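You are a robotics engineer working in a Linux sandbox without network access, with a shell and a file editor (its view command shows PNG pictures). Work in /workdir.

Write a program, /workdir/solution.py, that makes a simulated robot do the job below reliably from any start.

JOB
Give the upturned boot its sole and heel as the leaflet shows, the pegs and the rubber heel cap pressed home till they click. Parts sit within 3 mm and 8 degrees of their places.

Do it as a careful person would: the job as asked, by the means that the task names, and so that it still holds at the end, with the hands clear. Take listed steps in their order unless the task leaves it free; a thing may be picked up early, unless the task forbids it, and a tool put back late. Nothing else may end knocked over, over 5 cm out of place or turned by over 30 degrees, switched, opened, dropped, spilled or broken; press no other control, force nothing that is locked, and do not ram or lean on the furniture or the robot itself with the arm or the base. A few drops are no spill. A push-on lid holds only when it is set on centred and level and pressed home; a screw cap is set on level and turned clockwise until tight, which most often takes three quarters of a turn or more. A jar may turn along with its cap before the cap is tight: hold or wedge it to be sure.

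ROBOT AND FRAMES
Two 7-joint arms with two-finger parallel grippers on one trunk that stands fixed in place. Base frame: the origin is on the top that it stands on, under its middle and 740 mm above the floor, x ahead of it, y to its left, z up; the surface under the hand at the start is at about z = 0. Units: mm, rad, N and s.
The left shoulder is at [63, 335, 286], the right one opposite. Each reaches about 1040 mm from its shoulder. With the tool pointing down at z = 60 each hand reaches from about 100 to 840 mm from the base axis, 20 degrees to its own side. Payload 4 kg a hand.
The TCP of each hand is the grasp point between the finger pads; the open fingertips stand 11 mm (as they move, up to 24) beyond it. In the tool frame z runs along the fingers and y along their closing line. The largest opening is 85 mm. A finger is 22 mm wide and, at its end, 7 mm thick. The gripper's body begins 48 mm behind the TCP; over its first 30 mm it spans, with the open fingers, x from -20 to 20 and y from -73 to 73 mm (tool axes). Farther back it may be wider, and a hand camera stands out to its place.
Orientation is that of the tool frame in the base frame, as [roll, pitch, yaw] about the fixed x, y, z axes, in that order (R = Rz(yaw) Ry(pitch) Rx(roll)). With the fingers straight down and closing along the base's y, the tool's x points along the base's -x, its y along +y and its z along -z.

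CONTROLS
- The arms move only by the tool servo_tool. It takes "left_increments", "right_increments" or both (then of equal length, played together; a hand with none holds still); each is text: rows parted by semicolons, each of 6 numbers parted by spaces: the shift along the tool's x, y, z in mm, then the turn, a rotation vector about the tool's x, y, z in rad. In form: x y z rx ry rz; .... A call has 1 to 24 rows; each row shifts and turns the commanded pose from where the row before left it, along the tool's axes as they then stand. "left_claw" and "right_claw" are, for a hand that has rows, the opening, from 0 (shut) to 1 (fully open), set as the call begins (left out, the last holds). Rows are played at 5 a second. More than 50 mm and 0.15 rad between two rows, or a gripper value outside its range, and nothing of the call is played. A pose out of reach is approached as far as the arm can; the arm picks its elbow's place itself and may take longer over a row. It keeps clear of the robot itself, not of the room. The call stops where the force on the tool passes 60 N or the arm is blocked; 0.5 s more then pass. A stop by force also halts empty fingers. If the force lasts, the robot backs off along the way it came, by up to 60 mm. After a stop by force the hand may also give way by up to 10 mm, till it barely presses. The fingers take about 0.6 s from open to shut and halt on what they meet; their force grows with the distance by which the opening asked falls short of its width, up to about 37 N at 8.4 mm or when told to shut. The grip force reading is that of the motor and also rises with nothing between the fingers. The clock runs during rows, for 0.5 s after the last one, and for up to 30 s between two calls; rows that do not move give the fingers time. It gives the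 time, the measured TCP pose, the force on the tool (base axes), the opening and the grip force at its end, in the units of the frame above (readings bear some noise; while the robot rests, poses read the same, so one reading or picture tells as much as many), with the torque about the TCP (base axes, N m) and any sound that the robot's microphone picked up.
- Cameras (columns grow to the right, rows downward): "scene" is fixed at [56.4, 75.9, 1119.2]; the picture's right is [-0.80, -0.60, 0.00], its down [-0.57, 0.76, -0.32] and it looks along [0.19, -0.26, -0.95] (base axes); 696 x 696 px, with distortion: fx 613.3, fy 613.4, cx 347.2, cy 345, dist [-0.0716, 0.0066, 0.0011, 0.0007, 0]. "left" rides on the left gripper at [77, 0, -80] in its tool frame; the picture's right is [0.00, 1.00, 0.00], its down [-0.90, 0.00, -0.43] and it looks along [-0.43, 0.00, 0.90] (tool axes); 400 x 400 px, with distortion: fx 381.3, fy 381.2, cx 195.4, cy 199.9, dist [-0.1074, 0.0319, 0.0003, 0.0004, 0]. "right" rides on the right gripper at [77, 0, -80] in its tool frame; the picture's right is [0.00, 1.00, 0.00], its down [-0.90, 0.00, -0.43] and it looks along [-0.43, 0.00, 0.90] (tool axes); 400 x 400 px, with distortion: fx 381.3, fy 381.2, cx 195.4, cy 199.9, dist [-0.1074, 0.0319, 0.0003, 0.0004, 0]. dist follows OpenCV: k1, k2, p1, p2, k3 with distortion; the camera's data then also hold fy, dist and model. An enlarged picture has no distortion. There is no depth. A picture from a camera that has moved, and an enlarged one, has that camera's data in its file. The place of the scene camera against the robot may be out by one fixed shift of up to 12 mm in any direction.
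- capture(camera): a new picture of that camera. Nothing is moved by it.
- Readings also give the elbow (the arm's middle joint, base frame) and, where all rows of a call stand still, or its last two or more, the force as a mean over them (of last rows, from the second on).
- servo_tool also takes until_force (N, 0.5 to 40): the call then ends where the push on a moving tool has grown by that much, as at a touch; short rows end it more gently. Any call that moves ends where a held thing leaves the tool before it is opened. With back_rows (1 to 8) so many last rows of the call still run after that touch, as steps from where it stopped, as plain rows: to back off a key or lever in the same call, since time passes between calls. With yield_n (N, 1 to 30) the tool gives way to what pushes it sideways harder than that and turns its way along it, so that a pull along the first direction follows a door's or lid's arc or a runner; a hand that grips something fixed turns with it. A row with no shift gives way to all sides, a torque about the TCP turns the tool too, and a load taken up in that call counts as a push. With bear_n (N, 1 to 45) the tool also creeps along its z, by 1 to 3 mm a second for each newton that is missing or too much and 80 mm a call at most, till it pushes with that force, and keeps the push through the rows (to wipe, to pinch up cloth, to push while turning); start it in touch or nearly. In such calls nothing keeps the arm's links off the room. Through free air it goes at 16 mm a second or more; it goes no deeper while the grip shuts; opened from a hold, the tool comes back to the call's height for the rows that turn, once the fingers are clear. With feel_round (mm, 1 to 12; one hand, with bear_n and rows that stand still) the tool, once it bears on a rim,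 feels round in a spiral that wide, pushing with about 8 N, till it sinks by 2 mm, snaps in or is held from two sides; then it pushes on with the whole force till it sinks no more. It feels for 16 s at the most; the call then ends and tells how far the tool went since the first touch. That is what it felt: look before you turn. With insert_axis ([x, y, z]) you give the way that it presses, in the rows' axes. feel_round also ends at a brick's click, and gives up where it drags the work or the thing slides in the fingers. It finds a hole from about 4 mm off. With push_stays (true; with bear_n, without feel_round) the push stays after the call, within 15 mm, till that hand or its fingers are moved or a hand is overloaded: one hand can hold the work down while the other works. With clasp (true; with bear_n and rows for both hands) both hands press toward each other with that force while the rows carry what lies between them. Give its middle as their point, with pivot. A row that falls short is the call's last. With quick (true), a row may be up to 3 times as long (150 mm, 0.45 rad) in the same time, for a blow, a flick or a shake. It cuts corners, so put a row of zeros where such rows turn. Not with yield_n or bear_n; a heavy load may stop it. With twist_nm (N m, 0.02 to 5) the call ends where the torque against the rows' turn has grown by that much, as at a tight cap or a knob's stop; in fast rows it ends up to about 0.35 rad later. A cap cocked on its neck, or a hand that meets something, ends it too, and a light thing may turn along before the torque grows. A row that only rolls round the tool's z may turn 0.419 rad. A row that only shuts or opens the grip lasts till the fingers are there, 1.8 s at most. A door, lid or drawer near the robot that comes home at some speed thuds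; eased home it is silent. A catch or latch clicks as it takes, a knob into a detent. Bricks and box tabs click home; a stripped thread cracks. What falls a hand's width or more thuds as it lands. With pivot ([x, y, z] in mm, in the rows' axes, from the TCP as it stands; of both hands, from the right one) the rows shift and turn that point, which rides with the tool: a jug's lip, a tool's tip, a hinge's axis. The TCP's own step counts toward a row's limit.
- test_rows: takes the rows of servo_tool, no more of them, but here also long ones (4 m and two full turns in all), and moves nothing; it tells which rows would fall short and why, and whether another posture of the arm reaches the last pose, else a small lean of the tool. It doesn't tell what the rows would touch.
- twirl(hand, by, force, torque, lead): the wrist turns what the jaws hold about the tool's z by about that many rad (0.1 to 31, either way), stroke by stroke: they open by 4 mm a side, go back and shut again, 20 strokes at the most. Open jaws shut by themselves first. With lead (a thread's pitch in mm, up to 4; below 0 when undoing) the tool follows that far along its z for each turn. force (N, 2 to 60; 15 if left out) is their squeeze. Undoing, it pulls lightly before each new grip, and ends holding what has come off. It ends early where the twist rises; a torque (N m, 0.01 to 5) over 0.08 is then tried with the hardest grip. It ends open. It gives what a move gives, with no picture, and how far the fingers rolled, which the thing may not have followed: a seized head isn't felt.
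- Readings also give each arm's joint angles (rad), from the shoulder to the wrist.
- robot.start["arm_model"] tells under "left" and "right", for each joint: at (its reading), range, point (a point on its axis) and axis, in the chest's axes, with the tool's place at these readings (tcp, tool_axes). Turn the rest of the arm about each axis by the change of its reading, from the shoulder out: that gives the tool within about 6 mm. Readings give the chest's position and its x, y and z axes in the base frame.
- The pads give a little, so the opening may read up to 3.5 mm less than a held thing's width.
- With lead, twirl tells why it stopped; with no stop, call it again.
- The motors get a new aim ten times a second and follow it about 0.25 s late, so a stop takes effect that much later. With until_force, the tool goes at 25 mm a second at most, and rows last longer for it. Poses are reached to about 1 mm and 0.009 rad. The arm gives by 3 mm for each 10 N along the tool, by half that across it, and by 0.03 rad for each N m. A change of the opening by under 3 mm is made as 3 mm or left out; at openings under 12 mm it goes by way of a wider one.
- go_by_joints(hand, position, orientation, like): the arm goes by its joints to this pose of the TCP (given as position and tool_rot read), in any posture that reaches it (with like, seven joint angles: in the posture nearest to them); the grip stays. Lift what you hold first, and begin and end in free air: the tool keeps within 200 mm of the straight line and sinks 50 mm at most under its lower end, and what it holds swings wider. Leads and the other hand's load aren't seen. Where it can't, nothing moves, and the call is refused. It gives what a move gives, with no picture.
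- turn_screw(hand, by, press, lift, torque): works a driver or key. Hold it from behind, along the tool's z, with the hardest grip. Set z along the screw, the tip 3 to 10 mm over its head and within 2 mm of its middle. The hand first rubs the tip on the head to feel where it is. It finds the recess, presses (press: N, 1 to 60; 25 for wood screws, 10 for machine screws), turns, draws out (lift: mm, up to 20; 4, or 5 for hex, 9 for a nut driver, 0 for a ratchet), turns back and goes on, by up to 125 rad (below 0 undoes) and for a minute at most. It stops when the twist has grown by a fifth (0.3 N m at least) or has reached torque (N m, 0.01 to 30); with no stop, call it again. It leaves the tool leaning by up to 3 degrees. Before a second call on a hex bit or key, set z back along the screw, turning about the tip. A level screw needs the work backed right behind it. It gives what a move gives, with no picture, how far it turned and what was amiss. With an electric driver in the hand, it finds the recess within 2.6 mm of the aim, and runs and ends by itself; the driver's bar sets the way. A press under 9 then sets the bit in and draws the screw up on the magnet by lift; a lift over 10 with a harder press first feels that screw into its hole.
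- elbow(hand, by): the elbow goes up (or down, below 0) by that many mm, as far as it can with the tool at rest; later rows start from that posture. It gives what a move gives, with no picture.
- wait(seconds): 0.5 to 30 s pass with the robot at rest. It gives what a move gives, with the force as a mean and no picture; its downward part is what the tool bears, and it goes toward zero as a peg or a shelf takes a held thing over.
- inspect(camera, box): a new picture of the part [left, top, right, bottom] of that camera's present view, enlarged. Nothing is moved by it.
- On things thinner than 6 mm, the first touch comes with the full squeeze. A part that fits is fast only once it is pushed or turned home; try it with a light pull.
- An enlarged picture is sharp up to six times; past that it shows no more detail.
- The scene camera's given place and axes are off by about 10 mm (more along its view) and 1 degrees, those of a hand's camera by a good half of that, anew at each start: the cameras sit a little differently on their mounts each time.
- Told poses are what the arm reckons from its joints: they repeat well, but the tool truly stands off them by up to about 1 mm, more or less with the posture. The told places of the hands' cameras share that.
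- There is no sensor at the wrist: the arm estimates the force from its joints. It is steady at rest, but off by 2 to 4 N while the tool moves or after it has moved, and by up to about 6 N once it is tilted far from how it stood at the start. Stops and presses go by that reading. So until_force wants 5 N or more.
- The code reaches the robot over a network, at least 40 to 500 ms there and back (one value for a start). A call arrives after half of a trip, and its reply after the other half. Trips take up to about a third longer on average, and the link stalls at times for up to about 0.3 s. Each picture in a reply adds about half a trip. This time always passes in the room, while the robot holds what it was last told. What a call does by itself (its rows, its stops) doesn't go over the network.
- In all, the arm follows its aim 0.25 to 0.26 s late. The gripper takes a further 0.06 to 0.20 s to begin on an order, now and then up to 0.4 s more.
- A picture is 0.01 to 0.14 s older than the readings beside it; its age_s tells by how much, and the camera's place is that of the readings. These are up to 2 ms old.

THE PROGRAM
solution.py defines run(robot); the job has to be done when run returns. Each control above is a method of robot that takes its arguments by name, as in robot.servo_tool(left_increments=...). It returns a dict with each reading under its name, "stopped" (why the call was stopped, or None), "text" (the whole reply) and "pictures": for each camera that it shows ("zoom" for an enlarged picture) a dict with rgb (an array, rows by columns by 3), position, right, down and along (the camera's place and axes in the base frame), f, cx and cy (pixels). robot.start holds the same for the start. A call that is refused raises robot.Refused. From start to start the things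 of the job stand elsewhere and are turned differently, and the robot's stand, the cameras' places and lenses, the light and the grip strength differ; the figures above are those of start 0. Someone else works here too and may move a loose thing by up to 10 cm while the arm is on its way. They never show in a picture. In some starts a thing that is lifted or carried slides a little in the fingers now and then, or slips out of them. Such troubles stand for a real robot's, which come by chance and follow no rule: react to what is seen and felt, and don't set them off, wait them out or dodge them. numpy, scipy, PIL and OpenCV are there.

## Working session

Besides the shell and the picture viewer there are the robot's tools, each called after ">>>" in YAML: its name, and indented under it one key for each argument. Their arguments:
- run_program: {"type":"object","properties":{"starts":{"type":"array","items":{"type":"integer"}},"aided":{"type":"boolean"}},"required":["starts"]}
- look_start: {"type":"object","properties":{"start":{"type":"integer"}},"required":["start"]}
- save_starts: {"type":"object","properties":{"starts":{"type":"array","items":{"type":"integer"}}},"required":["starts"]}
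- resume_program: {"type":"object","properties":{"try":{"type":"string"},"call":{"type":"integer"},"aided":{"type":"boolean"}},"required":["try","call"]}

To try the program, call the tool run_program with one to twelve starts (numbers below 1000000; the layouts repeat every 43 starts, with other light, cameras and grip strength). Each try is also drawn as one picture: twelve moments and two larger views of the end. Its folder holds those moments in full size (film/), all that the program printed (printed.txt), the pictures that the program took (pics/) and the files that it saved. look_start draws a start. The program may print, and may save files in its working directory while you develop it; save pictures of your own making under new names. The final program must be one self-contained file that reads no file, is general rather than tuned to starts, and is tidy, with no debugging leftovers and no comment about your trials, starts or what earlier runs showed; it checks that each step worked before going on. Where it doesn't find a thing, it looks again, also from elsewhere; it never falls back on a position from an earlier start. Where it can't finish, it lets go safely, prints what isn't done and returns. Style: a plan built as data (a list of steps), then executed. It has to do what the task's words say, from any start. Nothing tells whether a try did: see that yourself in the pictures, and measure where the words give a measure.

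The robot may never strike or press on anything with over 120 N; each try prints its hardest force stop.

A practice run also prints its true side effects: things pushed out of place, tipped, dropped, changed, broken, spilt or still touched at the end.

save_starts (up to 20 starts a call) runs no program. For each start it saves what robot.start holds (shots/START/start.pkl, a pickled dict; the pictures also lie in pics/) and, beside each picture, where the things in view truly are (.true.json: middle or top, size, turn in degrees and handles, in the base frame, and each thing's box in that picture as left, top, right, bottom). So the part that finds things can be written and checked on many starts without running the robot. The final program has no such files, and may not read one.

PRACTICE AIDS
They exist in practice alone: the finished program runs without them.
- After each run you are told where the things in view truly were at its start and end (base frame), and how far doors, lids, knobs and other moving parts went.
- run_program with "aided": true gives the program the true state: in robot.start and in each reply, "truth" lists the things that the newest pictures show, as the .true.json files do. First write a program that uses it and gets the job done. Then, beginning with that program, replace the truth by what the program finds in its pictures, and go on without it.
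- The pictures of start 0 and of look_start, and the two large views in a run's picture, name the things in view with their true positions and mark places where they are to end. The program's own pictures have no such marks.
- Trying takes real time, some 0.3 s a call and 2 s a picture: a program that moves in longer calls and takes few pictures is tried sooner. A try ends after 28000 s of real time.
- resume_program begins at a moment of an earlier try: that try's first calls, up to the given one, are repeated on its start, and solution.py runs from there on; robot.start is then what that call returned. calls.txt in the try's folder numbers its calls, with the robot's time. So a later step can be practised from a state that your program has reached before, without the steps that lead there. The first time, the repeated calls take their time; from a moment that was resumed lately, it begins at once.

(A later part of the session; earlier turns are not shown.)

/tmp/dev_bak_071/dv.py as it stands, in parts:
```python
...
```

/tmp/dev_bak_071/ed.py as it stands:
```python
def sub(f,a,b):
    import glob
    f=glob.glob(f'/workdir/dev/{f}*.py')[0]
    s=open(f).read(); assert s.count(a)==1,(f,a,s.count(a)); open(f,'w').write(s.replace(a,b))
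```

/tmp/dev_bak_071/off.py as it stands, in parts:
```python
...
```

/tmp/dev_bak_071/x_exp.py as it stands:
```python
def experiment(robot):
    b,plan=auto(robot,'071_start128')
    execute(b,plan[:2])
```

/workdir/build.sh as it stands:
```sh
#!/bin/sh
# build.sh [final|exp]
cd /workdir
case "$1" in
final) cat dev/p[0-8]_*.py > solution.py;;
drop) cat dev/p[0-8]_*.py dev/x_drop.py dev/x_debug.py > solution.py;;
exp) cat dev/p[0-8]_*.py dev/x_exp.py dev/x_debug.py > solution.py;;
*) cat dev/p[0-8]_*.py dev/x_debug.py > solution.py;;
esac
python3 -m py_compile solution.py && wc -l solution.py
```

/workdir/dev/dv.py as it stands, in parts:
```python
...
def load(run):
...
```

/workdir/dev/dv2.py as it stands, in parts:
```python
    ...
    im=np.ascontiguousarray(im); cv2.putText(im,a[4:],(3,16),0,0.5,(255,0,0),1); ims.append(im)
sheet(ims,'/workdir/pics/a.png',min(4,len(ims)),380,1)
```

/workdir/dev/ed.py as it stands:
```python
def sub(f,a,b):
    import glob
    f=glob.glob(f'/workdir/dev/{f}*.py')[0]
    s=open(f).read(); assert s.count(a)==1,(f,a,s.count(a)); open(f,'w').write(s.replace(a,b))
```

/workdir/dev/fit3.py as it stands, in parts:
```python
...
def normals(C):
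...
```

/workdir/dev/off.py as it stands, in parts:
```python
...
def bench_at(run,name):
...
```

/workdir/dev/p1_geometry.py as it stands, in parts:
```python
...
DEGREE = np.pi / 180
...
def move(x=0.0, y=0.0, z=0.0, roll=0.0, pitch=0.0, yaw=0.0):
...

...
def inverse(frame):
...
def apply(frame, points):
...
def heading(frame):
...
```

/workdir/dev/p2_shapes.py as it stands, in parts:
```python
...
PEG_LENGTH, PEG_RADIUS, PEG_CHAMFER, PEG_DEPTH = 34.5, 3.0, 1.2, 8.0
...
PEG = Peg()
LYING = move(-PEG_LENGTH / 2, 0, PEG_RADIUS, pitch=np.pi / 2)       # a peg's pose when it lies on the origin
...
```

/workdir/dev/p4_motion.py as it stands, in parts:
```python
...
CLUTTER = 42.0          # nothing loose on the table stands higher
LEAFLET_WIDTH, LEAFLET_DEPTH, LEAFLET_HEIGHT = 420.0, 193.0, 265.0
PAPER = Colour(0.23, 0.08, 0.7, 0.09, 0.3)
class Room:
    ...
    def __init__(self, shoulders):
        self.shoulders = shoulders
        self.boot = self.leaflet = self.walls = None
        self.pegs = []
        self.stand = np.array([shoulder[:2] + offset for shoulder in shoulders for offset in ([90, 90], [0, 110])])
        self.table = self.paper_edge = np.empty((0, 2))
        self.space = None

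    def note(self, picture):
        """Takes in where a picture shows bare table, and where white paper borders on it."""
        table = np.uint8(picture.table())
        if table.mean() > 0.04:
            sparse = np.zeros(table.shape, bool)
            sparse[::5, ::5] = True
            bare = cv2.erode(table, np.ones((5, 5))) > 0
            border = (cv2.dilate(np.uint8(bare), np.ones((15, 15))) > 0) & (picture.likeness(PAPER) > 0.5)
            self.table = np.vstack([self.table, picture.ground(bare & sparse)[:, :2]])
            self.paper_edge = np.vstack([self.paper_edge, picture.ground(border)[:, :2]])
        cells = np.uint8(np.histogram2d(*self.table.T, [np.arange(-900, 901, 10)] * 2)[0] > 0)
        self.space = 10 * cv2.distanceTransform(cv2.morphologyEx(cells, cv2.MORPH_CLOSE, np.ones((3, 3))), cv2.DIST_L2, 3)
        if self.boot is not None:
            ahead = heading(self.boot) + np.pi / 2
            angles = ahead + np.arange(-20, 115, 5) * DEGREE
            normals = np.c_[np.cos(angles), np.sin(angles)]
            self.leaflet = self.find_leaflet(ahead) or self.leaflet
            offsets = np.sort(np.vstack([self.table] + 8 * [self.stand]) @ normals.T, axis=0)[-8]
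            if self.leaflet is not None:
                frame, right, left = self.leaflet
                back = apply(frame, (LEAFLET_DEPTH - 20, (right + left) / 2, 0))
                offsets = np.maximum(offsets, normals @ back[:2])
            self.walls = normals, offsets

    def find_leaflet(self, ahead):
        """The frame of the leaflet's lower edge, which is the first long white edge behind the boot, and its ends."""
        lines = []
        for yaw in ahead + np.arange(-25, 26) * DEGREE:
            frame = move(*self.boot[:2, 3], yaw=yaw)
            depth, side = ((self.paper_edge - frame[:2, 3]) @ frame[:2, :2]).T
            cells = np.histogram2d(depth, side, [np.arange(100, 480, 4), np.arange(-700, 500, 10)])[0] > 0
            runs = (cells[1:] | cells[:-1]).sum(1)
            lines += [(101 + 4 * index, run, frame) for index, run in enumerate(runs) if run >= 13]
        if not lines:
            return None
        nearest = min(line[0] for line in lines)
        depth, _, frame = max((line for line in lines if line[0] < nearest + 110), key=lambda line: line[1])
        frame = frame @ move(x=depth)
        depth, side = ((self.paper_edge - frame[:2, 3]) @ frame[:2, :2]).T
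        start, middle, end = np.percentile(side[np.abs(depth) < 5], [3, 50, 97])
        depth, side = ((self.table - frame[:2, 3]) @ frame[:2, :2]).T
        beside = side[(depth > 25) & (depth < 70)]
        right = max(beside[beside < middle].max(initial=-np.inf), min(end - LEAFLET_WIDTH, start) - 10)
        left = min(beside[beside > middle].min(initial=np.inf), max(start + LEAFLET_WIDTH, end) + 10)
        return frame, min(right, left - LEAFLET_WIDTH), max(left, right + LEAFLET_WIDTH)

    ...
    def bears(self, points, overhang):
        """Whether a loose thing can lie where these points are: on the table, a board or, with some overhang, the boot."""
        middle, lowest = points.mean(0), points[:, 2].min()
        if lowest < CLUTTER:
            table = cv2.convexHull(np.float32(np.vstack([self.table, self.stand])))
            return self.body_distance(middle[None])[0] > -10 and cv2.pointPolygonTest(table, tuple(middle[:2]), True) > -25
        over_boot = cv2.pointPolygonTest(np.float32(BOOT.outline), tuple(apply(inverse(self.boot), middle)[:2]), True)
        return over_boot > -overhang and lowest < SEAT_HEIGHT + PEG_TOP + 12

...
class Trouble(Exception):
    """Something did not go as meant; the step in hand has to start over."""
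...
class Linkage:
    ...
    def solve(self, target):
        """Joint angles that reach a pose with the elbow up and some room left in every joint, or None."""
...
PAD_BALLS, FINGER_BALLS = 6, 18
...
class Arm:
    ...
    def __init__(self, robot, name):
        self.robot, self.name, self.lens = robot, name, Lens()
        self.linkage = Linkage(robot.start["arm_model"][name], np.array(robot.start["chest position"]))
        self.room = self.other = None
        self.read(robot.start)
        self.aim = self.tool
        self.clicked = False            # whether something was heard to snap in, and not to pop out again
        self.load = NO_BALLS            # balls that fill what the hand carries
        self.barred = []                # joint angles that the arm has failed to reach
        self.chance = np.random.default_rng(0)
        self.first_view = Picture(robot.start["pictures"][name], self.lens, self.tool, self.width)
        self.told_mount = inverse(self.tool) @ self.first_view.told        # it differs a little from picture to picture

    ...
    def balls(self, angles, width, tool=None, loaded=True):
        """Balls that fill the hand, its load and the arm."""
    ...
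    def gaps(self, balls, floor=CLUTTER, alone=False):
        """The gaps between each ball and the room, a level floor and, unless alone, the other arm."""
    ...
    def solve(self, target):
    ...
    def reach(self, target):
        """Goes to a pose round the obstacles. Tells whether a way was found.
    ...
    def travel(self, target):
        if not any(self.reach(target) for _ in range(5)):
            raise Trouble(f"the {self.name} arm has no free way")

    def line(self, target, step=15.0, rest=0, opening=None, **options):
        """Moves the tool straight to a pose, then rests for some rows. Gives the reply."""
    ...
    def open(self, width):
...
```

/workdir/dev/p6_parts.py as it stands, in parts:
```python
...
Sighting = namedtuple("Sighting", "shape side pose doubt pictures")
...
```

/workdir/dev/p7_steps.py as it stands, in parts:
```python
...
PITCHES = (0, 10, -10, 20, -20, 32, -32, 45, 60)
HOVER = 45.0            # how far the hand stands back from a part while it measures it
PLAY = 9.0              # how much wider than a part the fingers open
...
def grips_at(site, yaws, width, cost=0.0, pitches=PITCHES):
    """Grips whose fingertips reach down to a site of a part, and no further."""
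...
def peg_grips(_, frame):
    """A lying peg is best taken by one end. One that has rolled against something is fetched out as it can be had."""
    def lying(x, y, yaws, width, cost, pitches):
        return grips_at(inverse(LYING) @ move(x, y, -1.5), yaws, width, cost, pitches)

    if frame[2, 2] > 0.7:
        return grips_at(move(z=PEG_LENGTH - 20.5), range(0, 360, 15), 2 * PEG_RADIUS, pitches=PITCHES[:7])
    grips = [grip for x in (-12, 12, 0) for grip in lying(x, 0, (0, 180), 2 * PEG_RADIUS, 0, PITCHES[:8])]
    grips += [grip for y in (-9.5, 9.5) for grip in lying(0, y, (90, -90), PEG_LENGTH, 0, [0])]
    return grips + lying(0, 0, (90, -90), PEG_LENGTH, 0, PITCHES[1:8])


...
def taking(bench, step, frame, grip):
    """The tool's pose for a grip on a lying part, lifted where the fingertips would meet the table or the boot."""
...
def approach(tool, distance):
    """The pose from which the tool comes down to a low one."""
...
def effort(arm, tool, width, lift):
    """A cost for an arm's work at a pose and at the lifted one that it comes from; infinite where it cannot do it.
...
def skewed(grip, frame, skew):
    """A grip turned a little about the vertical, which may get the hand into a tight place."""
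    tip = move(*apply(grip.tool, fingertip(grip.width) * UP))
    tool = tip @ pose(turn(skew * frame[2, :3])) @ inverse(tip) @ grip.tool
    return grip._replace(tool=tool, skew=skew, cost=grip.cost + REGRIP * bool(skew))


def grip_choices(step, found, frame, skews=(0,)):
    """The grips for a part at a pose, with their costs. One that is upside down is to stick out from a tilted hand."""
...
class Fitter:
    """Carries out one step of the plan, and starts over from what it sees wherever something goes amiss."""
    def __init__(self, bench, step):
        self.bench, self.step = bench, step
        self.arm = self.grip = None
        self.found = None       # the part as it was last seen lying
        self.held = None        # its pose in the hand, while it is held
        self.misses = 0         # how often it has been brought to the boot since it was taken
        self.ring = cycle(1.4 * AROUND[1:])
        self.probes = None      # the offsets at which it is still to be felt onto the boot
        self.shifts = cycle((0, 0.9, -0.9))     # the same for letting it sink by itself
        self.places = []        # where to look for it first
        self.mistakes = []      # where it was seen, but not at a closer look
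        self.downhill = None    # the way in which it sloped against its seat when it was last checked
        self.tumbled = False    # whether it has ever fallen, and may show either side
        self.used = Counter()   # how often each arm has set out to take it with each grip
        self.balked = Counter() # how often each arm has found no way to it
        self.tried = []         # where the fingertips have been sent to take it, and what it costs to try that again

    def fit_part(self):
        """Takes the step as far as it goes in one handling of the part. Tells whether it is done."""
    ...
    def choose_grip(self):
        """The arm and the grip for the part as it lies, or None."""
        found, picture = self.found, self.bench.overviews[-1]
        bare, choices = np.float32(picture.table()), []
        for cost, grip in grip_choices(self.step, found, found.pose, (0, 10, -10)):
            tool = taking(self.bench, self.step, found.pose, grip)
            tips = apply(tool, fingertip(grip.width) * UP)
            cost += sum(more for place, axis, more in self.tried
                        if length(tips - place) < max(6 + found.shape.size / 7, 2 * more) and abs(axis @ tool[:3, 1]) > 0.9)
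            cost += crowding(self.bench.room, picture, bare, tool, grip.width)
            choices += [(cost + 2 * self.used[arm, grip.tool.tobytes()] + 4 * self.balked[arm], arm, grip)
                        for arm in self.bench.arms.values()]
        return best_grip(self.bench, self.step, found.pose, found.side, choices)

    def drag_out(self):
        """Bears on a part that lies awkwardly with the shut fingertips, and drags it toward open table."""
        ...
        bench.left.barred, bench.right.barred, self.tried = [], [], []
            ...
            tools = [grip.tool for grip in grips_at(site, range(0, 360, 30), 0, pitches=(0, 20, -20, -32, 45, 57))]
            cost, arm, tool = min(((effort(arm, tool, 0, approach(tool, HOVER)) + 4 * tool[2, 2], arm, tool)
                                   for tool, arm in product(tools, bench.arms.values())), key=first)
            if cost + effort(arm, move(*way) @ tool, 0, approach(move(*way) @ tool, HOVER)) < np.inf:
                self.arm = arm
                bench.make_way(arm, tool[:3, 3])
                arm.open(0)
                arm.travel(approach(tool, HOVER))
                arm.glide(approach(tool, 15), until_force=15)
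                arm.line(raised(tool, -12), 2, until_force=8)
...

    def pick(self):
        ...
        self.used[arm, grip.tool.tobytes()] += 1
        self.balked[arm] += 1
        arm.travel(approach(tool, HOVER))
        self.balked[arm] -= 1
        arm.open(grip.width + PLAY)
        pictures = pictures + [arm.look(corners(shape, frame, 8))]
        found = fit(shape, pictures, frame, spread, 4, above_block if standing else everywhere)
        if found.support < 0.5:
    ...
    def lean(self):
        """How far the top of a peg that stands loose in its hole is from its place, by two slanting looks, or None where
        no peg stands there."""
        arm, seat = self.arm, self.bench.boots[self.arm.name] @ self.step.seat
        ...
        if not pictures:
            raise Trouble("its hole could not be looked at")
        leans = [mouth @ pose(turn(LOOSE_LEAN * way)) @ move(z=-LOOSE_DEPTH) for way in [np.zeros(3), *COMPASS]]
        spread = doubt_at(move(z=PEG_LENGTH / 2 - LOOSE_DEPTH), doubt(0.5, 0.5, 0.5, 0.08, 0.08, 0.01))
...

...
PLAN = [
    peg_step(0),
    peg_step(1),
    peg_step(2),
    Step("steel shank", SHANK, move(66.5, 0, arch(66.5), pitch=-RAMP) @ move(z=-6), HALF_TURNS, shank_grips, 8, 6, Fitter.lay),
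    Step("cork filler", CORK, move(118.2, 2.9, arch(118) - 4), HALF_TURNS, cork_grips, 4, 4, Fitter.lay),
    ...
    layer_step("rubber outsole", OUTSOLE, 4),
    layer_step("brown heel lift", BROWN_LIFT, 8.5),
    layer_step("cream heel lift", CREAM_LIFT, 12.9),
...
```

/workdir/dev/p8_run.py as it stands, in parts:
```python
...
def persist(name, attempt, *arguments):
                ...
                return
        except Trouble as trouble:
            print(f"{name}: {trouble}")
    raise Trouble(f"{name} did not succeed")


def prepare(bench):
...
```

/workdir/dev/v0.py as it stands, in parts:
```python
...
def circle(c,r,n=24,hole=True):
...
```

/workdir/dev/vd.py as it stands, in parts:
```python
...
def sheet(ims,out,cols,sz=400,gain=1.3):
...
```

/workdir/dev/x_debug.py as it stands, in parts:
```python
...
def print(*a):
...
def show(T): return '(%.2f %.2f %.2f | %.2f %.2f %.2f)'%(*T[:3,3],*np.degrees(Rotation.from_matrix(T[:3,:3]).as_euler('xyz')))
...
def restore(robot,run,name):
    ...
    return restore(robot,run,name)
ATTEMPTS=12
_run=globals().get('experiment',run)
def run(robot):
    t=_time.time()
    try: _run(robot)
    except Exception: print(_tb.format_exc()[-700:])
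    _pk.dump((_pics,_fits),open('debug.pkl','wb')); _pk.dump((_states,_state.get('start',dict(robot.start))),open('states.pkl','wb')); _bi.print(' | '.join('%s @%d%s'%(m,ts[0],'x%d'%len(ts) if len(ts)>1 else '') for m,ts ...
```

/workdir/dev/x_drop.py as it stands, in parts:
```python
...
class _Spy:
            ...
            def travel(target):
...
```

View /workdir/runs/103_start248/film.png

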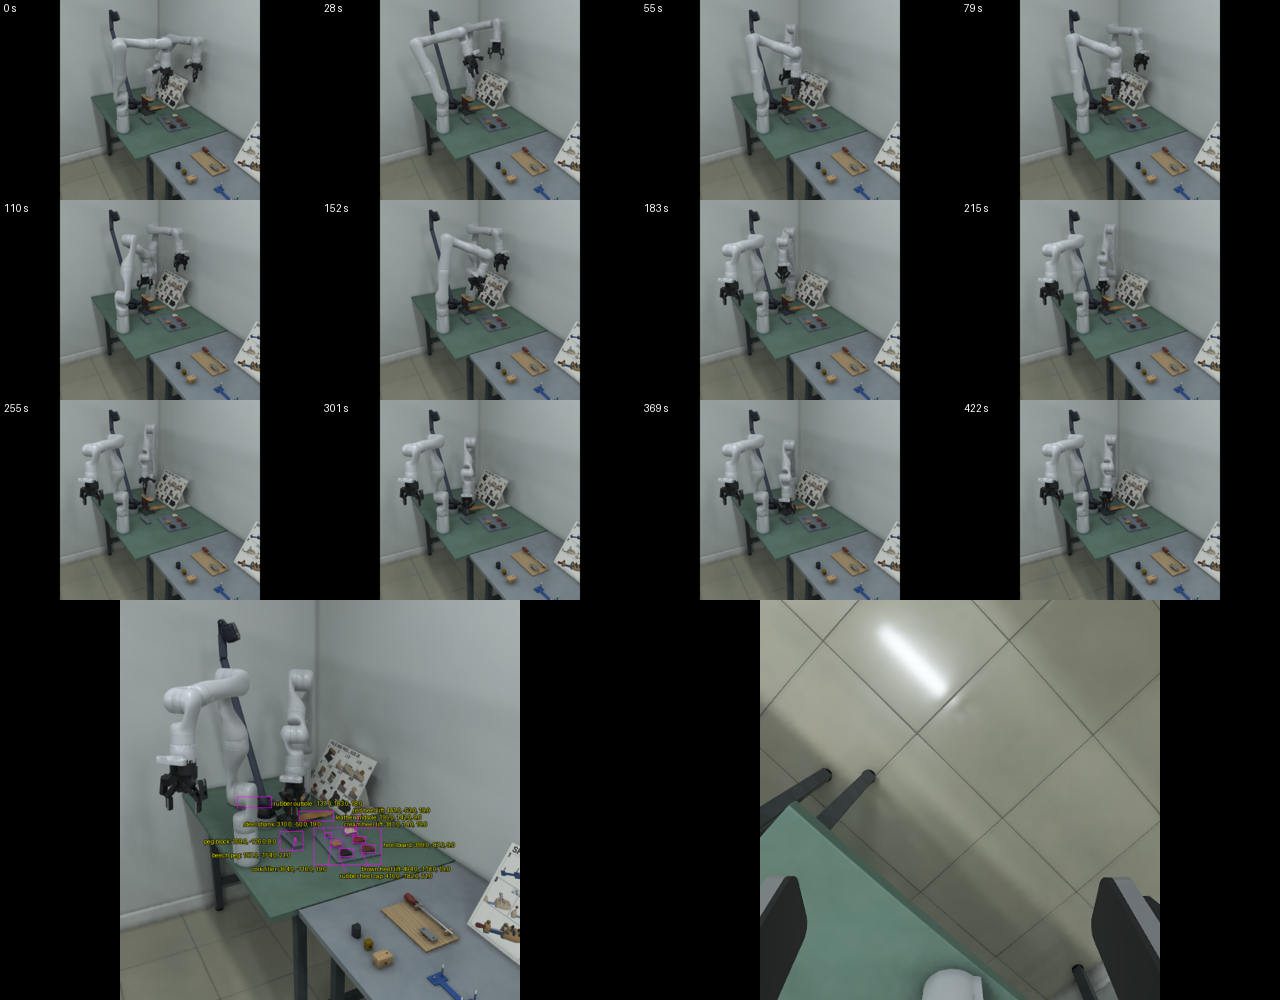

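```bash
cd /workdir/dev; cat > /tmp/t1.py <<'EOF'
from off import *
ims=[]
for run,st in (('103_start248','peg 3'),('102_start205','peg 3'),('103_start222','peg 3'),('103_start222','brown heel lift')):
    b=bench_at(run,st); r=b.room
    im=np.full((700,700,3),255,np.uint8)
    def px(p): return (int(350-p[1]/2.5),int(400-p[0]/2.5))
    for p in r.table: cv2.circle(im,px(p),1,(0,160,0),-1)
    for p in r.paper_edge[::5]: cv2.circle(im,px(p),1,(0,0,255),-1)
    for n,o in zip(*r.walls):
        t=np.array([-n[1],n[0]]); cv2.line(im,px(n*o+1500*t),px(n*o-1500*t),(255,120,120),1)
    for s in r.shoulders: cv2.circle(im,px(s),int(56/2.5),(0,0,0),2)
    cv2.circle(im,px((0,0)),22,(0,0,0),2); cv2.circle(im,px(r.boot[:2,3]),8,(0,0,0),-1)
    f,ri,le=r.leaflet; cv2.polylines(im,[np.array([px(apply(f,q)) for q in ((0,ri,0),(0,le,0),(193,le,0),(193,ri,0))])],True,(255,0,255),2)
    cv2.putText(im,run+' '+st,(5,20),0,0.7,(0,0,0),2); ims.append(im)
    print(run,(r.walls[1]-r.walls[0]@r.shoulders[0][:2]).round())
sheet(ims,'/workdir/pics/a.png',2,600,1)
EOF
PYTHONPATH=.:$PYTHONPATH python3 /tmp/t1.py
```

```text
103_start248 [519. 457. 393. 327. 263. 228. 215. 200. 184. 166. 147. 127. 110. 110. 110. 108. 106. 103. 100.  95.  90.  84.  78.  70.  70.  78.  84.]
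102_start205 [519. 460. 394. 330. 266. 232. 219. 204. 188. 170. 151. 131. 110. 110. 110. 108. 106. 106. 113. 121. 127. 134. 140. 165. 194. 222. 249.]
103_start222 [520. 460. 395. 329. 263. 269. 283. 298. 308. 317. 324. 330. 334. 335. 331. 325. 317. 306. 293. 277. 261. 244. 224. 203. 179. 152. 125.]
103_start222 [520. 460. 395. 329. 263. 269. 283. 298. 308. 317. 324. 330. 334. 335. 331. 325. 317. 306. 293. 277. 261. 253. 278. 312. 344. 374. 401.]
```

View /workdir/pics/a.png

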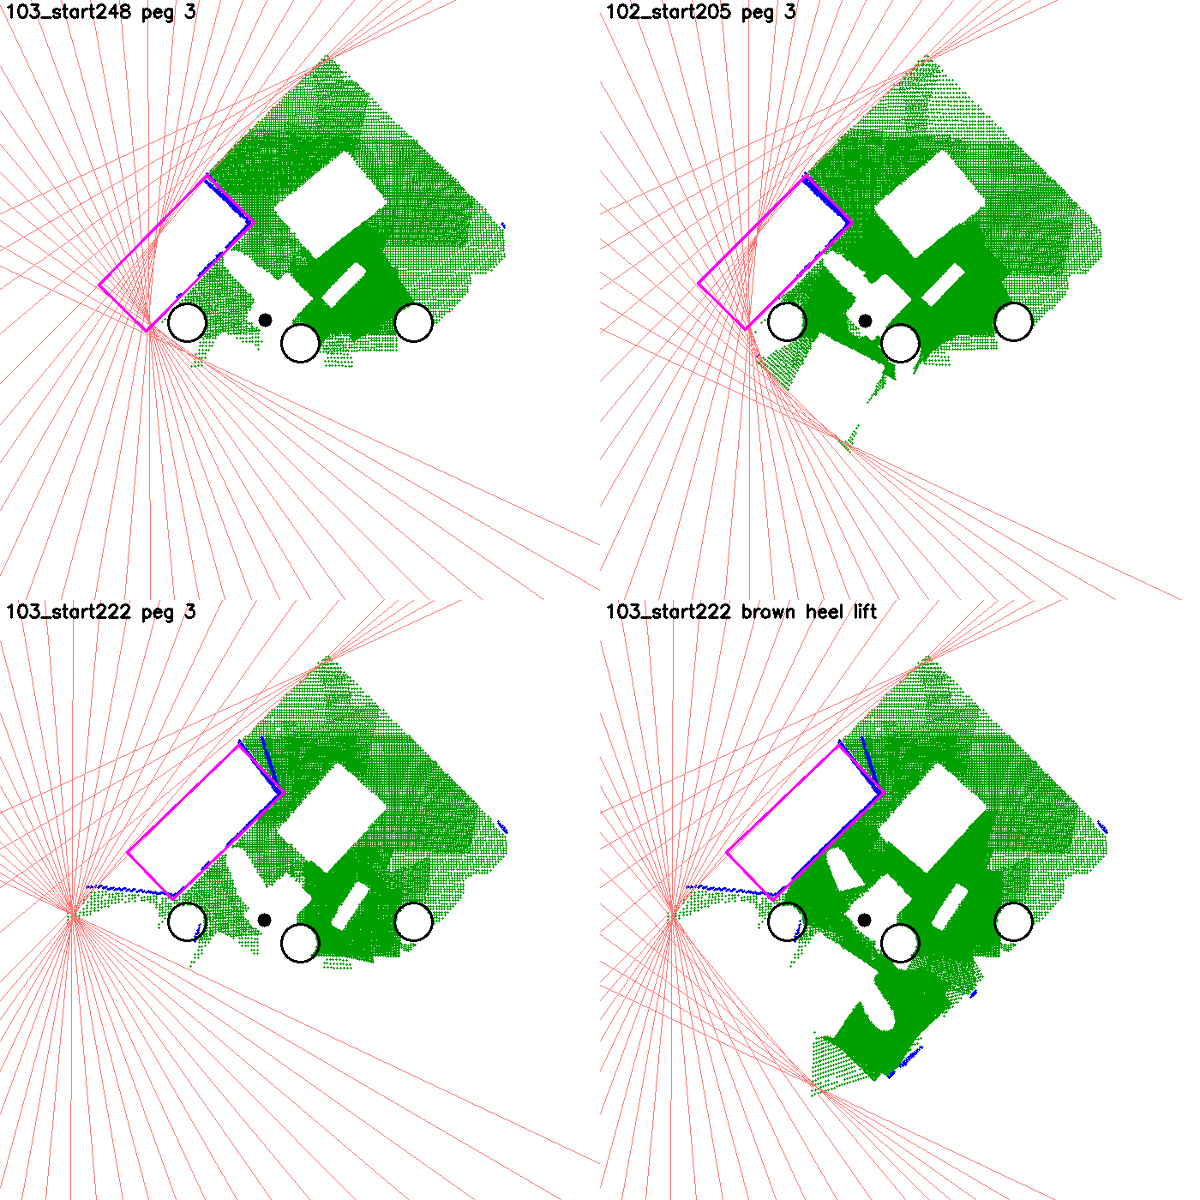

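```bash
cd /workdir/dev; cat > /tmp/t1.py <<'EOF'
from off import *
best={}
for f in sorted(glob.glob('/workdir/runs/*/states.pkl')):
    n=int(f.split('/')[3][:3])
    if n<83: continue
    try: states,start=pickle.load(open(f,'rb'))
    except Exception: continue
    if not states: continue
    r=list(states.values())[-1]['room']; s=int(f.split('start')[1].split('/')[0])%43
    a=heading(r['boot'])+np.pi/2; T=r['table']
    d=[np.sort((T-[63,335])@[np.cos(x),np.sin(x)])[-8] for x in (a,a+np.pi/2)]+[np.sort((T-[63,-335])@[np.cos(x),np.sin(x)])[-8] for x in (a-np.pi/2,)]
    best[s]=np.maximum(best.get(s,[-999]*4),[np.degrees(a)]+d)
for s in sorted(best): print(s,best[s].round(),end='; ')
EOF
PYTHONPATH=.:$PYTHONPATH python3 /tmp/t1.py
```

```text
0 [ -0. 674. 107. 413.]; 1 [ -0. 627. 339. 175.]; 2 [ -0. 686. 105. 417.]; 3 [ -0. 642. 253. 273.]; 4 [ -0. 674. 301. 214.]; 5 [  0. 670. 105. 421.]; 6 [  0. 677. 242. 264.]; 7 [ 45. 259. 276. 374.]; 8 [ -0. 669. 262. 258.]; 9 [  0. 675. 336. 116.]; 10 [  0. 628. 336. 172.]; 11 [ -0. 633. 307. 226.]; 12 [  0. 673. 306. 224.]; 13 [  0. 628. 250. 268.]; 14 [  0. 634. 255. 265.]; 15 [ -0. 680. 342. 123.]; 16 [  0. 621. 303. 219.]; 17 [  0. 675. 303. 217.]; 18 [  0. 684. 259. 270.]; 19 [ -0. 670. 337. 165.]; 20 [ -0. 677. 306. 216.]; 21 [  0. 672. 405. 174.]; 22 [  0. 627. 305. 220.]; 23 [ -0. 677. 320. 223.]; 24 [  0. 576. 301. 222.]; 25 [  0. 664. 299. 220.]; 26 [ -0. 630. 304. 220.]; 27 [  1. 623. 255. 272.]; 28 [  0. 679. 303. 218.]; 29 [ -0. 677. 308. 226.]; 30 [ -0. 679. 339. 122.]; 31 [  0. 670. 307. 217.]; 32 [ -0. 623. 241. 270.]; 33 [ 45. 265. 291. 380.]; 34 [ -0. 686. 336. 121.]; 35 [  0. 672. 298. 225.]; 36 [ -0. 671. 287. 223.]; 37 [ -0. 660. 302. 224.]; 38 [  0. 648. 319. 211.]; 39 [ -0. 686. 376. 118.]; 40 [  0. 676.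 335. 114.]; 41 [  0. 671. 105. 421.]; 42 [  0. 667. 261. 264.]; 
```

```bash
cd /workdir/dev; cat > /tmp/t1.py <<'EOF'
from off import *
b=bench_at('102_start152','peg 1'); step=PLAN[0]; boot=b.room.boot
frame=move(*apply(boot,(95,-65,0))[:2],0,yaw=heading(boot))@LYING
print(show(frame))
found=Sighting(PEG,1,frame,None,[])
for (c,g),a in product(sorted(grip_choices(step,found,frame),key=first),b.arms.values()):
    if g.width<10: continue
    t=taking(b,step,frame,g); q=a.solve(t); q2=a.solve(approach(t,HOVER))
    s=''
    for qq,tt in ((q,t),(q2,approach(t,HOVER))):
        if qq is None: s+=' noIK'; continue
        G=a.gaps(a.balls(qq,g.width+PLAY,tt,loaded=False),floor=0,alone=True)[:,PAD_BALLS:]
        s+=' %s %s'%(G.min(1).round(),G.argmin(1)+PAD_BALLS)
    print(a.name,g.pitch,'z',t[:3,2].round(2),'x',t[:3,0].round(2),s)
EOF
PYTHONPATH=.:$PYTHONPATH python3 /tmp/t1.py
```

```text
(251.92 46.83 3.00 | 90.13 90.00 0.00)
left 0 z [-0. -0. -1.] x [ 1. -0.  0.]  [-45.   7.] [23 12] [-7. 52.] [23 12]
right 0 z [-0. -0. -1.] x [ 1. -0.  0.]  [-45.   7.] [23 12] [-7. 52.] [23 12]
left 0 z [ 0.  0. -1.] x [-1.  0.  0.]  [-28.   7.] [27 12] [-8. 52.] [27 12]
right 0 z [ 0.  0. -1.] x [-1.  0.  0.]  [-28.   7.] [27 12] [-8. 52.] [27 12]
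left 0 z [-0. -0. -1.] x [ 1. -0.  0.]  [-33.   7.] [24 12] [-7. 52.] [23 12]
right 0 z [-0. -0. -1.] x [ 1. -0.  0.]  [-33.   7.] [24 12] [-7. 52.] [23 12]
left 0 z [ 0.  0. -1.] x [-1.  0.  0.]  [-47.   7.] [27 12] [-8. 52.] [27 12]
right 0 z [ 0.  0. -1.] x [-1.  0.  0.]  [-47.   7.] [27 12] [-8. 52.] [27 12]
left 10 z [ 0.17 -0.   -0.98] x [ 0.98 -0.    0.17]  [-38.   8.] [23 12] [ 6. 52.] [23 12]
right 10 z [ 0.17 -0.   -0.98] x [ 0.98 -0.    0.17]  [-38.   8.] [23 12] [ 6. 52.] [23 12]
left -10 z [-0.17  0.   -0.98] x [ 0.98 -0.   -0.17]  [-43.   8.] [24 14] [-18.  52.] [23 14]
right -10 z [-0.17  0.   -0.98] x [ 0.98 -0.   -0.17]  [-43.   8.] [24 14] [-18.  52.] [23 14]
left 10 z [-0.17  0.   -0.98] x [-0.98  0.    0.17]  [-42.   8.] [27 12] [-16.  52.] [27 12]
right 10 z [-0.17  0.   -0.98] x [-0.98  0.    0.17]  [-42.   8.] [27 12] [-16.  52.] [27 12]
left -10 z [ 0.17 -0.   -0.98] x [-0.98  0.   -0.17]  [-21.   8.] [27 14] [ 2. 52.] [27 14]
right -10 z [ 0.17 -0.   -0.98] x [-0.98  0.   -0.17]  [-21.   8.] [27 14] [ 2. 52.] [27 14]
left 20 z [ 0.34 -0.   -0.94] x [ 0.94 -0.    0.34]  [-27.   8.] [23 12] [15. 51.] [23 12]
right 20 z [ 0.34 -0.   -0.94] x [ 0.94 -0.    0.34]  [-27.   8.] [23 12] [15. 51.] [23 12]
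left -20 z [-0.34  0.   -0.94] x [ 0.94 -0.   -0.34]  [-49.   8.] [19 14] [-35.  51.] [18 14]
right -20 z [-0.34  0.   -0.94] x [ 0.94 -0.   -0.34]  [-49.   8.] [19 14] [-35.  51.] [18 14]
left 20 z [-0.34  0.   -0.94] x [-0.94  0.    0.34]  [-49.   8.] [19 12] [-35.  51.] [18 12]
right 20 z [-0.34  0.   -0.94] x [-0.94  0.    0.34]  [-49.   8.] [19 12] [-35.  51.] [18 12]
left -20 z [ 0.34 -0.   -0.94] x [-0.94  0.   -0.34]  [-3.  8.] [27 14] [21. 51.] [27 14]
right -20 z [ 0.34 -0.   -0.94] x [-0.94  0.   -0.34]  [-3.  8.] [27 14] [21. 51.] [27 14]
left 32 z [ 0.53 -0.   -0.85] x [ 0.85 -0.    0.53]  [-60.   8.] [34 12] [-16.  49.] [38 12]
right 32 z [ 0.53 -0.   -0.85] x [ 0.85 -0.    0.53]  [-30.   8.] [32 12] [-25.  49.] [36 12]
left -32 z [-0.53  0.   -0.85] x [ 0.85 -0.   -0.53]  [-65.   8.] [19 14] [-46.  49.] [18 14]
right -32 z [-0.53  0.   -0.85] x [ 0.85 -0.   -0.53]  [-65.   8.] [19 14] [-46.  49.] [18 14]
left 32 z [-0.53  0.   -0.85] x [-0.85  0.    0.53]  [-65.   8.] [19 12] [-46.  49.] [18 12]
right 32 z [-0.53  0.   -0.85] x [-0.85  0.    0.53]  [-65.   8.] [19 12] [-46.  49.] [18 12]
left -32 z [ 0.53 -0.   -0.85] x [-0.85  0.   -0.53]  [-60.   8.] [34 14] [-16.  49.] [38 14]
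right -32 z [ 0.53 -0.   -0.85] x [-0.85  0.   -0.53]  [-30.   8.] [32 14] [-25.  49.] [36 14]
left 45 z [ 0.71 -0.   -0.71] x [ 0.71 -0.    0.71]  [-63.   7.] [37 12] [-67.  48.] [38 12]
right 45 z [ 0.71 -0.   -0.71] x [ 0.71 -0.    0.71]  [-94.   7.] [34 12] [-90.  48.] [36 12]
left 45 z [-0.71  0.   -0.71] x [-0.71  0.    0.71]  [-48.   7.] [19 12] [-37.  48.] [10 12]
right 45 z [-0.71  0.   -0.71] x [-0.71  0.    0.71]  [-48.   7.] [19 12] [-37.  48.] [10 12]<sys>:0: UserWarning: Gimbal lock detected. Setting third angle to zero since it is not possible to uniquely determine all angles.
```

```bash
cd /workdir/dev; cat > /tmp/e1.py <<'EOF'
from ed import *
sub('p4','''        self.stand = np.array([shoulder[:2] + offset for shoulder in shoulders for offset in ([90, 90], [0, 110])])
''','')
sub('p4','''        self.shoulders = shoulders
''','''        self.shoulders = np.array(shoulders)
''')
sub('p4','''            offsets = np.sort(np.vstack([self.table] + 8 * [self.stand]) @ normals.T, axis=0)[-8]
''','''            offsets = np.maximum(np.sort(self.table @ normals.T, axis=0)[-8],
                                 (self.shoulders[:, :2] @ normals.T).max(0) + ELBOW_ROOM)
''')
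sub('p4','''np.vstack([self.table, self.stand])''','''np.vstack([self.table, self.shoulders[:, :2]])''')
sub('p4','''LEAFLET_WIDTH, LEAFLET_DEPTH,''','''ELBOW_ROOM = 110.0      # no wall is nearer to a shoulder
LEAFLET_WIDTH, LEAFLET_DEPTH,''')
sub('p4','''side[np.abs(depth) < 5]''','''side[np.abs(depth - 2) < 6]''')
sub('p4','''        self.barred = []                # joint angles that the arm has failed to reach
''','''        self.barred = []                # joint angles that the arm has failed to reach
        self.balks = 0                  # how often it has lately found no way
''')
sub('p4','''        if not any(self.reach(target) for _ in range(5)):
''','''        if not any(self.reach(target) for _ in range(5)):
            self.balks += 1
''')
sub('p7','''        self.balked = Counter() # how often each arm has found no way to it
''','')
sub('p7','''        self.tried = []         # where the fingertips have been sent to take it, and what it costs to try that again
''','''        self.tried = []         # where the fingertips have been sent to take it, and what it costs to try that again
        bench.left.balks = bench.right.balks = 0
''')
sub('p7','4 * self.balked[arm]','4 * arm.balks')
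sub('p7','''        self.balked[arm] += 1
        arm.travel(approach(tool, HOVER))
        self.balked[arm] -= 1
''','''        arm.travel(approach(tool, HOVER))
''')
sub('p7','''            raise Trouble("its hole could not be looked at")
''','''            return None
''')
sub('p7','''        no peg stands there."""''','''        no peg is seen there."""''')
sub('p7','''    def lying(x, y, yaws, width, cost, pitches):
        return grips_at(inverse(LYING) @ move(x, y, -1.5), yaws, width, cost, pitches)
''','''    def lying(x, y, roll, yaws, width, pitches):
        site = inverse(LYING) @ move(x, y, PEG_RADIUS, roll=roll * DEGREE) @ move(z=-PEG_RADIUS - 1.5)
        return grips_at(site, yaws, width, abs(roll) / 4, pitches)
''')
sub('p7','''    grips = [grip for x in (-12, 12, 0) for grip in lying(x, 0, (0, 180), 2 * PEG_RADIUS, 0, PITCHES[:8])]
    grips += [grip for y in (-9.5, 9.5) for grip in lying(0, y, (90, -90), PEG_LENGTH, 0, [0])]
    return grips + lying(0, 0, (90, -90), PEG_LENGTH, 0, PITCHES[1:8])
''','''    grips = [grip for x, roll in product((-12, 12, 0), (0, 11, -11))
             for grip in lying(x, 0, roll, (0, 180), 2 * PEG_RADIUS, PITCHES[:8])]
    grips += [grip for y in (-9.5, 9.5) for grip in lying(0, y, 0, (90, -90), PEG_LENGTH, [0])]
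    return grips + lying(0, 0, 0, (90, -90), PEG_LENGTH, PITCHES[1:8] + (26, -26))
''')
sub('p8','''        except Trouble as trouble:
            print(f"{name}: {trouble}")
''','''        except Trouble as trouble:
            print(f"{name}: {trouble}")
        except (ValueError, IndexError, cv2.error) as error:
            print(f"{name}: what was seen made no sense ({error})")
''')
EOF
PYTHONPATH=.:$PYTHONPATH python3 /tmp/e1.py; grep -n "stand\b" p*.py x_*.py | grep -v "#\|\"\"\"" ; cat x_exp.py | head -40
```

```text
p3_vision.py:48:    tool and width place the fingers, balls stand for an arm in the view, and bodies tells how far points are from


_bring=Fitter.bring
def _br(self):
    seat=_bring(self)
    if not hasattr(self,'_dropped') and seat is not None:
        self._dropped=True; arm=self.arm; boot=self.bench.boots[arm.name]
        x,y,yaw={'peg 1':(5,3,0),'peg 2':(8,8,15),'peg 3':(110,0,20)}[self.step.name]
        end=move() if (arm.tool@self.held)[2,2]>0 else move(z=PEG_LENGTH,roll=np.pi)
        up=arm.tool@self.held@end
        site=apply(boot,(x,y,arch(x)+4))
        tool=move(*site)@pose(turn(25*DEGREE*(boot[:3,:3]@turn(yaw*DEGREE*UP)[:,1])))@move(*-up[:3,3])@arm.tool
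        arm.glide(raised(arm.aim,25)); arm.glide(raised(tool,30)); arm.glide(tool,5)
        arm.open(25); arm.glide(raised(tool,40)); arm.open(0)
        raise Trouble('drop')
    return seat
Fitter.bring=_br
def experiment(robot):
    b=Bench(robot); prepare(b)
    print(execute(b,PLAN[:3])[1])
```

```bash
cd /workdir/dev; cat > /tmp/e1.py <<'EOF'
from ed import *
sub('p7','''            cost, arm, tool = min(((effort(arm, tool, 0, approach(tool, HOVER)) + 4 * tool[2, 2], arm, tool)
                                   for tool, arm in product(tools, bench.arms.values())), key=first)
            if cost + effort(arm, move(*way) @ tool, 0, approach(move(*way) @ tool, HOVER)) < np.inf:
''','''            cost, arm, tool = min(((sum(effort(arm, end, 0, approach(end, HOVER)) for end in (tool, move(*way) @ tool))
                                    + 8 * tool[2, 2], arm, tool) for tool, arm in product(tools, bench.arms.values())), key=first)
            if cost < np.inf:
''')
sub('x_debug','''ATTEMPTS=12
''','''ATTEMPTS=12
def _tr(f):
    def g(*a):
        try: return f(*a)
        except (ValueError,IndexError,cv2.error): print('EXC '+_tb.format_exc()[-500:]); raise
    return g
_persist=persist
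def persist(name,attempt,*a): return _persist(name,_tr(attempt),*a)
''')
EOF
PYTHONPATH=.:$PYTHONPATH python3 /tmp/e1.py; cat > x_exp.py <<'EOF'


def experiment(robot):
    b,plan=restore(robot,'103_start194','peg 1')
    b.room.shoulders=np.array(b.room.shoulders)
    for a in b.arms.values(): a.aim=a.tool
    f=Fitter(b,plan[0]); f.places=[np.array([192,18,10.])]; f.tumbled=True
    persist('peg',plan[0].work,f)
EOF
cd ..; ./build.sh exp
```

```text
2121 solution.py
```

>>> resume_program:
  try: "103_start194"
  call: 62

```text
start 194: the program ran to its end; ended at 580 s after 166 calls; force stops 0; side effects: none; picture: runs/104_start194/film.png
truly, at the start (base frame, mm): leather midsole middle [439.0, 434.0, 17.0], turned 63.0 degrees; rubber outsole middle [257.0, 321.0, 16.0], turned -126.0 degrees; brown heel lift middle [406.0, -258.0, 19.0], turned -93.0 degrees; cream heel lift middle [414.0, -89.0, 19.0], turned -93.0 degrees; red heel lift middle [410.0, -174.0, 19.0], turned -93.0 degrees; steel shank middle [315.0, -86.0, 19.0], turned -93.0 degrees; cork filler middle [311.0, -170.0, 19.0], turned -93.0 degrees; rubber heel cap middle [306.0, -255.0, 21.0], turned -93.0 degrees; heel board middle [356.0, -172.0, 9.0], turned -93.0 degrees; leaflet middle [594.0, 26.0, 133.0], turned -89.0 degrees
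truly, at the end (base frame, mm): leather midsole middle [439.0, 434.0, 17.0], turned 63.0 degrees; rubber outsole middle [257.0, 321.0, 16.0], turned -126.0 degrees; brown heel lift middle [406.0, -258.0, 19.0], turned -93.0 degrees; cream heel lift middle [414.0, -89.0, 19.0], turned -93.0 degrees; red heel lift middle [410.0, -174.0, 19.0], turned -93.0 degrees; steel shank middle [315.0, -86.0, 19.0], turned -93.0 degrees; cork filler middle [311.0, -170.0, 19.0], turned -93.0 degrees; beech peg middle [197.0, 19.0, 3.0], turned 5.0 degrees; rubber heel cap middle [306.0, -255.0, 21.0], turned -93.0 degrees; peg block middle [153.0, -113.0, 8.0], turned -81.0 degrees; heel board middle [356.0, -172.0, 9.0], turned -93.0 degrees; sole board middle [346.0, 346.0, 14.0], turned -84.0 degrees; leaflet middle [594.0, 26.0, 133.0], turned -89.0 degrees
peg: the fingers did not close on it @204 | peg 1: press @206x11 | peg 1: drag_out @232x11 | peg: no hand could take it where it lay @232x11 | py", line 2115, in persist
    def persist(name,attempt,*a): return _persist(name,_tr(attempt),*a)
                                         ~~~~~~~~^^^^^^^^^^^^^^^^^^^^^^
  File "solution.py", line 1948, in persist
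    raise Trouble(f"{name} did not succeed")
<run_path>.Trouble: peg did not succeed
 @580
```

```bash
cd /workdir; grep -v " fit" runs/104_start194/log.txt | sed -E 's/ +/ /g' | cut -c1-190 | head -30; grep " fit" runs/104_start194/log.txt | head -24 | cut -c1-100 | tail -8; ls runs/104_start194/pics | head -20
```

```text
STEP peg 1 call 5
 r reach t166 #7 [173.5 8.3 121. ] err [ 0.17 0.44 -0.21 0.14 0.11 0.18] w0.0/25 F[ 0. -0. 1.] 
 r line t168 #8 [173.5 8.3 121. ] err [ 0.07 0.3 -0.03 0.14 0.11 0.18] w85.3/0 F[ 0. -1. 1.] {'opening': 85.0} 
 r reach t182 #13 [182. 14.2 96.9] err [ 0.27 0.21 0.81 -0.03 -0. 0.07] w85.3/0 F[ 1. -0. 2.] 
 grip right (-21.24 4.13 29.19 | 180.00 -80.00 -11.00) pitch -10 cost 2.8 side 1 cpu 0.7
 r reach t191 #16 [178.8 36.3 69.7] err [ 0.56 -2.51 -1.49 -0.63 -0.02 -0.06] w85.0/0 F[-7. -3. 5.] 
 r line t193 #17 [178.8 36.3 69.7] err [ 0.06 -0.26 0.39 -0.26 -0.22 0.07] w14.4/0 F[-1. -1. 1.] {'opening': 15.0} 
 r line t195 #19 [182.8 32.7 49.4] err [ 0. -0.37 0.46 -0.05 -0.01 0.05] w14.4/0 F[ 1. -3. 1.] {'until_force': 15.0} 
 r line t198 #20 [187.6 29.1 22.2] err [-1.29 -0.44 -5.66 -0.05 0.1 0.08] w14.4/0 F[ 2. -2. 2.] {'until_force': 8.0} stopped in row 14 (right hand): the force on the tool changed by as much 
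 r line t199 #21 [186.6 29.8 24.2] err [-1.7 -0.07 -3.2 0.07 0.1 0.08] w14.4/0 F[ 1. -4. 9.] 
 r line t201 #22 [186.6 29.8 24.2] err [ 0.57 0.57 -5.22 -0.1 0.37 0.19] w0.0/21 F[ 1. -1. 13.] {'opening': 0.0} 
 r line t203 #23 [186.6 29.8 24.2] err [ 0.71 0.57 -5.66 -0.1 0.48 0.21] w14.8/0 F[ 2. -1. 2.] {'opening': 15.0} 
 r line t204 #24 [181.8 33.4 47.5] err [-1.04 -0.69 -0.31 0.06 0.11 0.02] w14.8/0 F[ 3. -2. 2.] 
>>> peg: the fingers did not close on it
 r line t206 #25 [181.8 33.4 82.5] err [-1.18 -0.69 0.12 0.06 0.11 0.02] w14.8/0 F[ 1. -2. -1.] {'until_force': 15.0} 
>>> peg 1: press
 r reach t210 #27 [254. 107.6 210.9] err [ 0.63 0.3 0.03 -0.08 -0.31 0.08] w14.8/0 F[ 0. -1. 1.] 
 r line t212 #28 [254. 107.6 210.9] err [-0.12 0.08 -0.34 0.21 -0.08 0.02] w85.0/0 F[ 1. -1. 0.] {'opening': 85.0} 
 r reach t215 #30 [251.1 104.8 211.2] err [ 0.06 0.13 -0.47 0.13 0.2 0.2 ] w85.0/0 F[ 1. -1. 1.] 
 r reach t220 #33 [175.4 23.9 114.3] err [-0.2 -0.03 0.18 0.32 0.11 0.13] w85.0/0 F[ 1. -0. 0.] 
 r reach t233 #38 [177.5 8.6 94.3] err [-0.2 -0. -0.14 -0.26 -0.18 0.15] w85.0/0 F[ 2. -0. 2.] 
>>> peg 1: drag_out
>>> peg: no hand could take it where it lay
>>> peg 1: press
 r reach t245 #41 [256.6 107.5 210.8] err [ 0.53 0.33 0.19 -0.01 -0.08 0.16] w85.0/0 F[ 1. -1. 2.] 
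 r reach t249 #43 [252. 106.7 210.8] err [ 0.48 0.09 -0.56 0.07 0.09 -0.11] w85.0/0 F[ 1. -2. 2.] 
 r reach t257 #46 [178.2 9.7 113.4] err [ 0.4 0.06 0.15 -0.13 0.23 0.1 ] w85.0/0 F[ 1. -1. 0.] 
 r reach t271 #51 [187.2 15.5 96.9] err [ 0.22 -0.28 0.34 -0.02 -0. 0.09] w85.0/0 F[ 1. -0. 1.] 
>>> peg 1: drag_out
>>> peg: no hand could take it where it lay
   fit16 PEG p[9, 10] (256.47 103.85 139.84 | 17.53 9.39 -88.83) sup 0.04 moved [ 0.33 -0.49 -0.05  
   fit17 PEG p[9, 10] (255.27 103.15 135.26 | 0.62 -3.93 -90.23) sup 0.20 moved [-0.95 -0.22  0.18  
   fit18 PEG p[11] (200.35 0.58 -1.29 | -178.73 88.82 -85.13) sup 1.00 moved [-2.83  0.77  0.91  2.4
   fit19 PEG p[12] (199.66 1.15 0.55 | -178.84 89.25 -84.66) sup 1.00 moved [-1.99  0.83  0.57 -0.58
   fit20 PEG p[12, 13] (198.43 1.72 1.92 | -1.64 89.54 93.01) sup 0.99 moved [ 0.14  0.53  0.2  -0.4
   fit21 PEG p[14, 15] (256.12 103.77 139.86 | 1.71 3.78 -90.16) sup 0.06 moved [ 0.75  0.3   0.18  
   fit22 PEG p[14, 15] (255.65 103.70 139.41 | 17.58 -3.46 -91.29) sup 0.02 moved [-1.41 -0.9  -0.21
   fit23 PEG p[14, 15] (256.66 102.56 140.03 | 18.87 -11.87 -92.38) sup 0.00 moved [-0.74 -0.62 -0.0
089_right.json
089_right.png
090_zoom.json
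090_zoom.png
095_zoom.json
095_zoom.png
100_zoom.json
100_zoom.png
112_zoom.json
112_zoom.png
115_zoom.json
115_zoom.png
118_right.json
118_right.png
119_zoom.json
119_zoom.png
124_zoom.json
124_zoom.png
128_zoom.json
128_zoom.png
```

```bash
cd /workdir/dev; cat > /tmp/e1.py <<'EOF'
from ed import *
sub('p7','''    def lying(x, y, roll, yaws, width, pitches):
        site = inverse(LYING) @ move(x, y, PEG_RADIUS, roll=roll * DEGREE) @ move(z=-PEG_RADIUS - 1.5)
        return grips_at(site, yaws, width, abs(roll) / 4, pitches)
''','''    def lying(x, y, yaws, width, pitches):
        return grips_at(inverse(LYING) @ move(x, y, -1.5), yaws, width, pitches=pitches)
''')
sub('p7','''    grips = [grip for x, roll in product((-12, 12, 0), (0, 11, -11))
             for grip in lying(x, 0, roll, (0, 180), 2 * PEG_RADIUS, PITCHES[:8])]
    grips += [grip for y in (-9.5, 9.5) for grip in lying(0, y, 0, (90, -90), PEG_LENGTH, [0])]
    return grips + lying(0, 0, 0, (90, -90), PEG_LENGTH, PITCHES[1:8] + (26, -26))
''','''    grips = [grip for x in (-12, 12, 0) for grip in lying(x, 0, (0, 180), 2 * PEG_RADIUS, PITCHES[:8])]
    grips += [skewed(grip, LYING, skew * DEGREE) for skew in (35, -35) for grip in lying(0, 0, (0, 180), 18, PITCHES[:7])]
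    grips += [grip for y in (-9.5, 9.5) for grip in lying(0, y, (90, -90), PEG_LENGTH, [0])]
    return grips + lying(0, 0, (90, -90), PEG_LENGTH, PITCHES[1:8] + (26, -26))
''')
sub('p7','''tool=tool, skew=skew, cost''','''tool=tool, skew=grip.skew + skew, cost''')
sub('p7','''        arm.travel(approach(tool, HOVER))
        arm.open(grip.width + PLAY)
''','''        arm.open(grip.width + PLAY)
        arm.travel(approach(tool, HOVER))
''')
EOF
PYTHONPATH=.:$PYTHONPATH python3 /tmp/e1.py; cat > /tmp/t1.py <<'EOF'
from off import *
from multiprocessing import Pool
run=sys.argv[1]
b=bench_at(run,'peg 1'); step=PLAN[0]; boot=b.room.boot; b.room.shoulders=np.array(b.room.shoulders)
def one(p):
    x,y=p; out=''
    z=10.5 if -25<x<144 and abs(y)<55 else 0
    if -20<x<62 and abs(y)<33: return '##'
    for yaw in (0,90):
        frame=move(*apply(boot,(x,y,0))[:2],z,yaw=heading(boot)+yaw*DEGREE)@LYING
        found=Sighting(PEG,1,frame,None,[])
        ok='.'
        for (c,g),a in product(sorted(grip_choices(step,found,frame,(0,10,-10)),key=first),b.arms.values()):
            t=taking(b,step,frame,g)
            if effort(a,t,g.width+PLAY,approach(t,HOVER))<np.inf: ok='s' if g.width==18 else 'o'; break
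        out+=ok
    return out
xs=range(15,160,40); ys=(-85,-75,-68,-60,-50,-40)
with Pool(2) as p: r=p.map(one,list(product(xs,ys)))
print(boot[:3,3],np.degrees(heading(boot)))
for i,x in enumerate(xs): print('%4d'%x,' '.join(r[i*len(ys):(i+1)*len(ys)]))
EOF
time PYTHONPATH=.:$PYTHONPATH OMP_NUM_THREADS=1 python3 /tmp/t1.py 103_start194; cd ..; ./build.sh exp
```

```text
[267.39 125.34 143.04] -90.2143308573996
  15 so so .. .. .. ..
  55 so .o .. .. .. ..
  95 os .. .. .. .. ..
 135 os os .. .. .. ..
2120 solution.py
real	0m34.138s
user	1m1.417s
sys	0m0.099s
```

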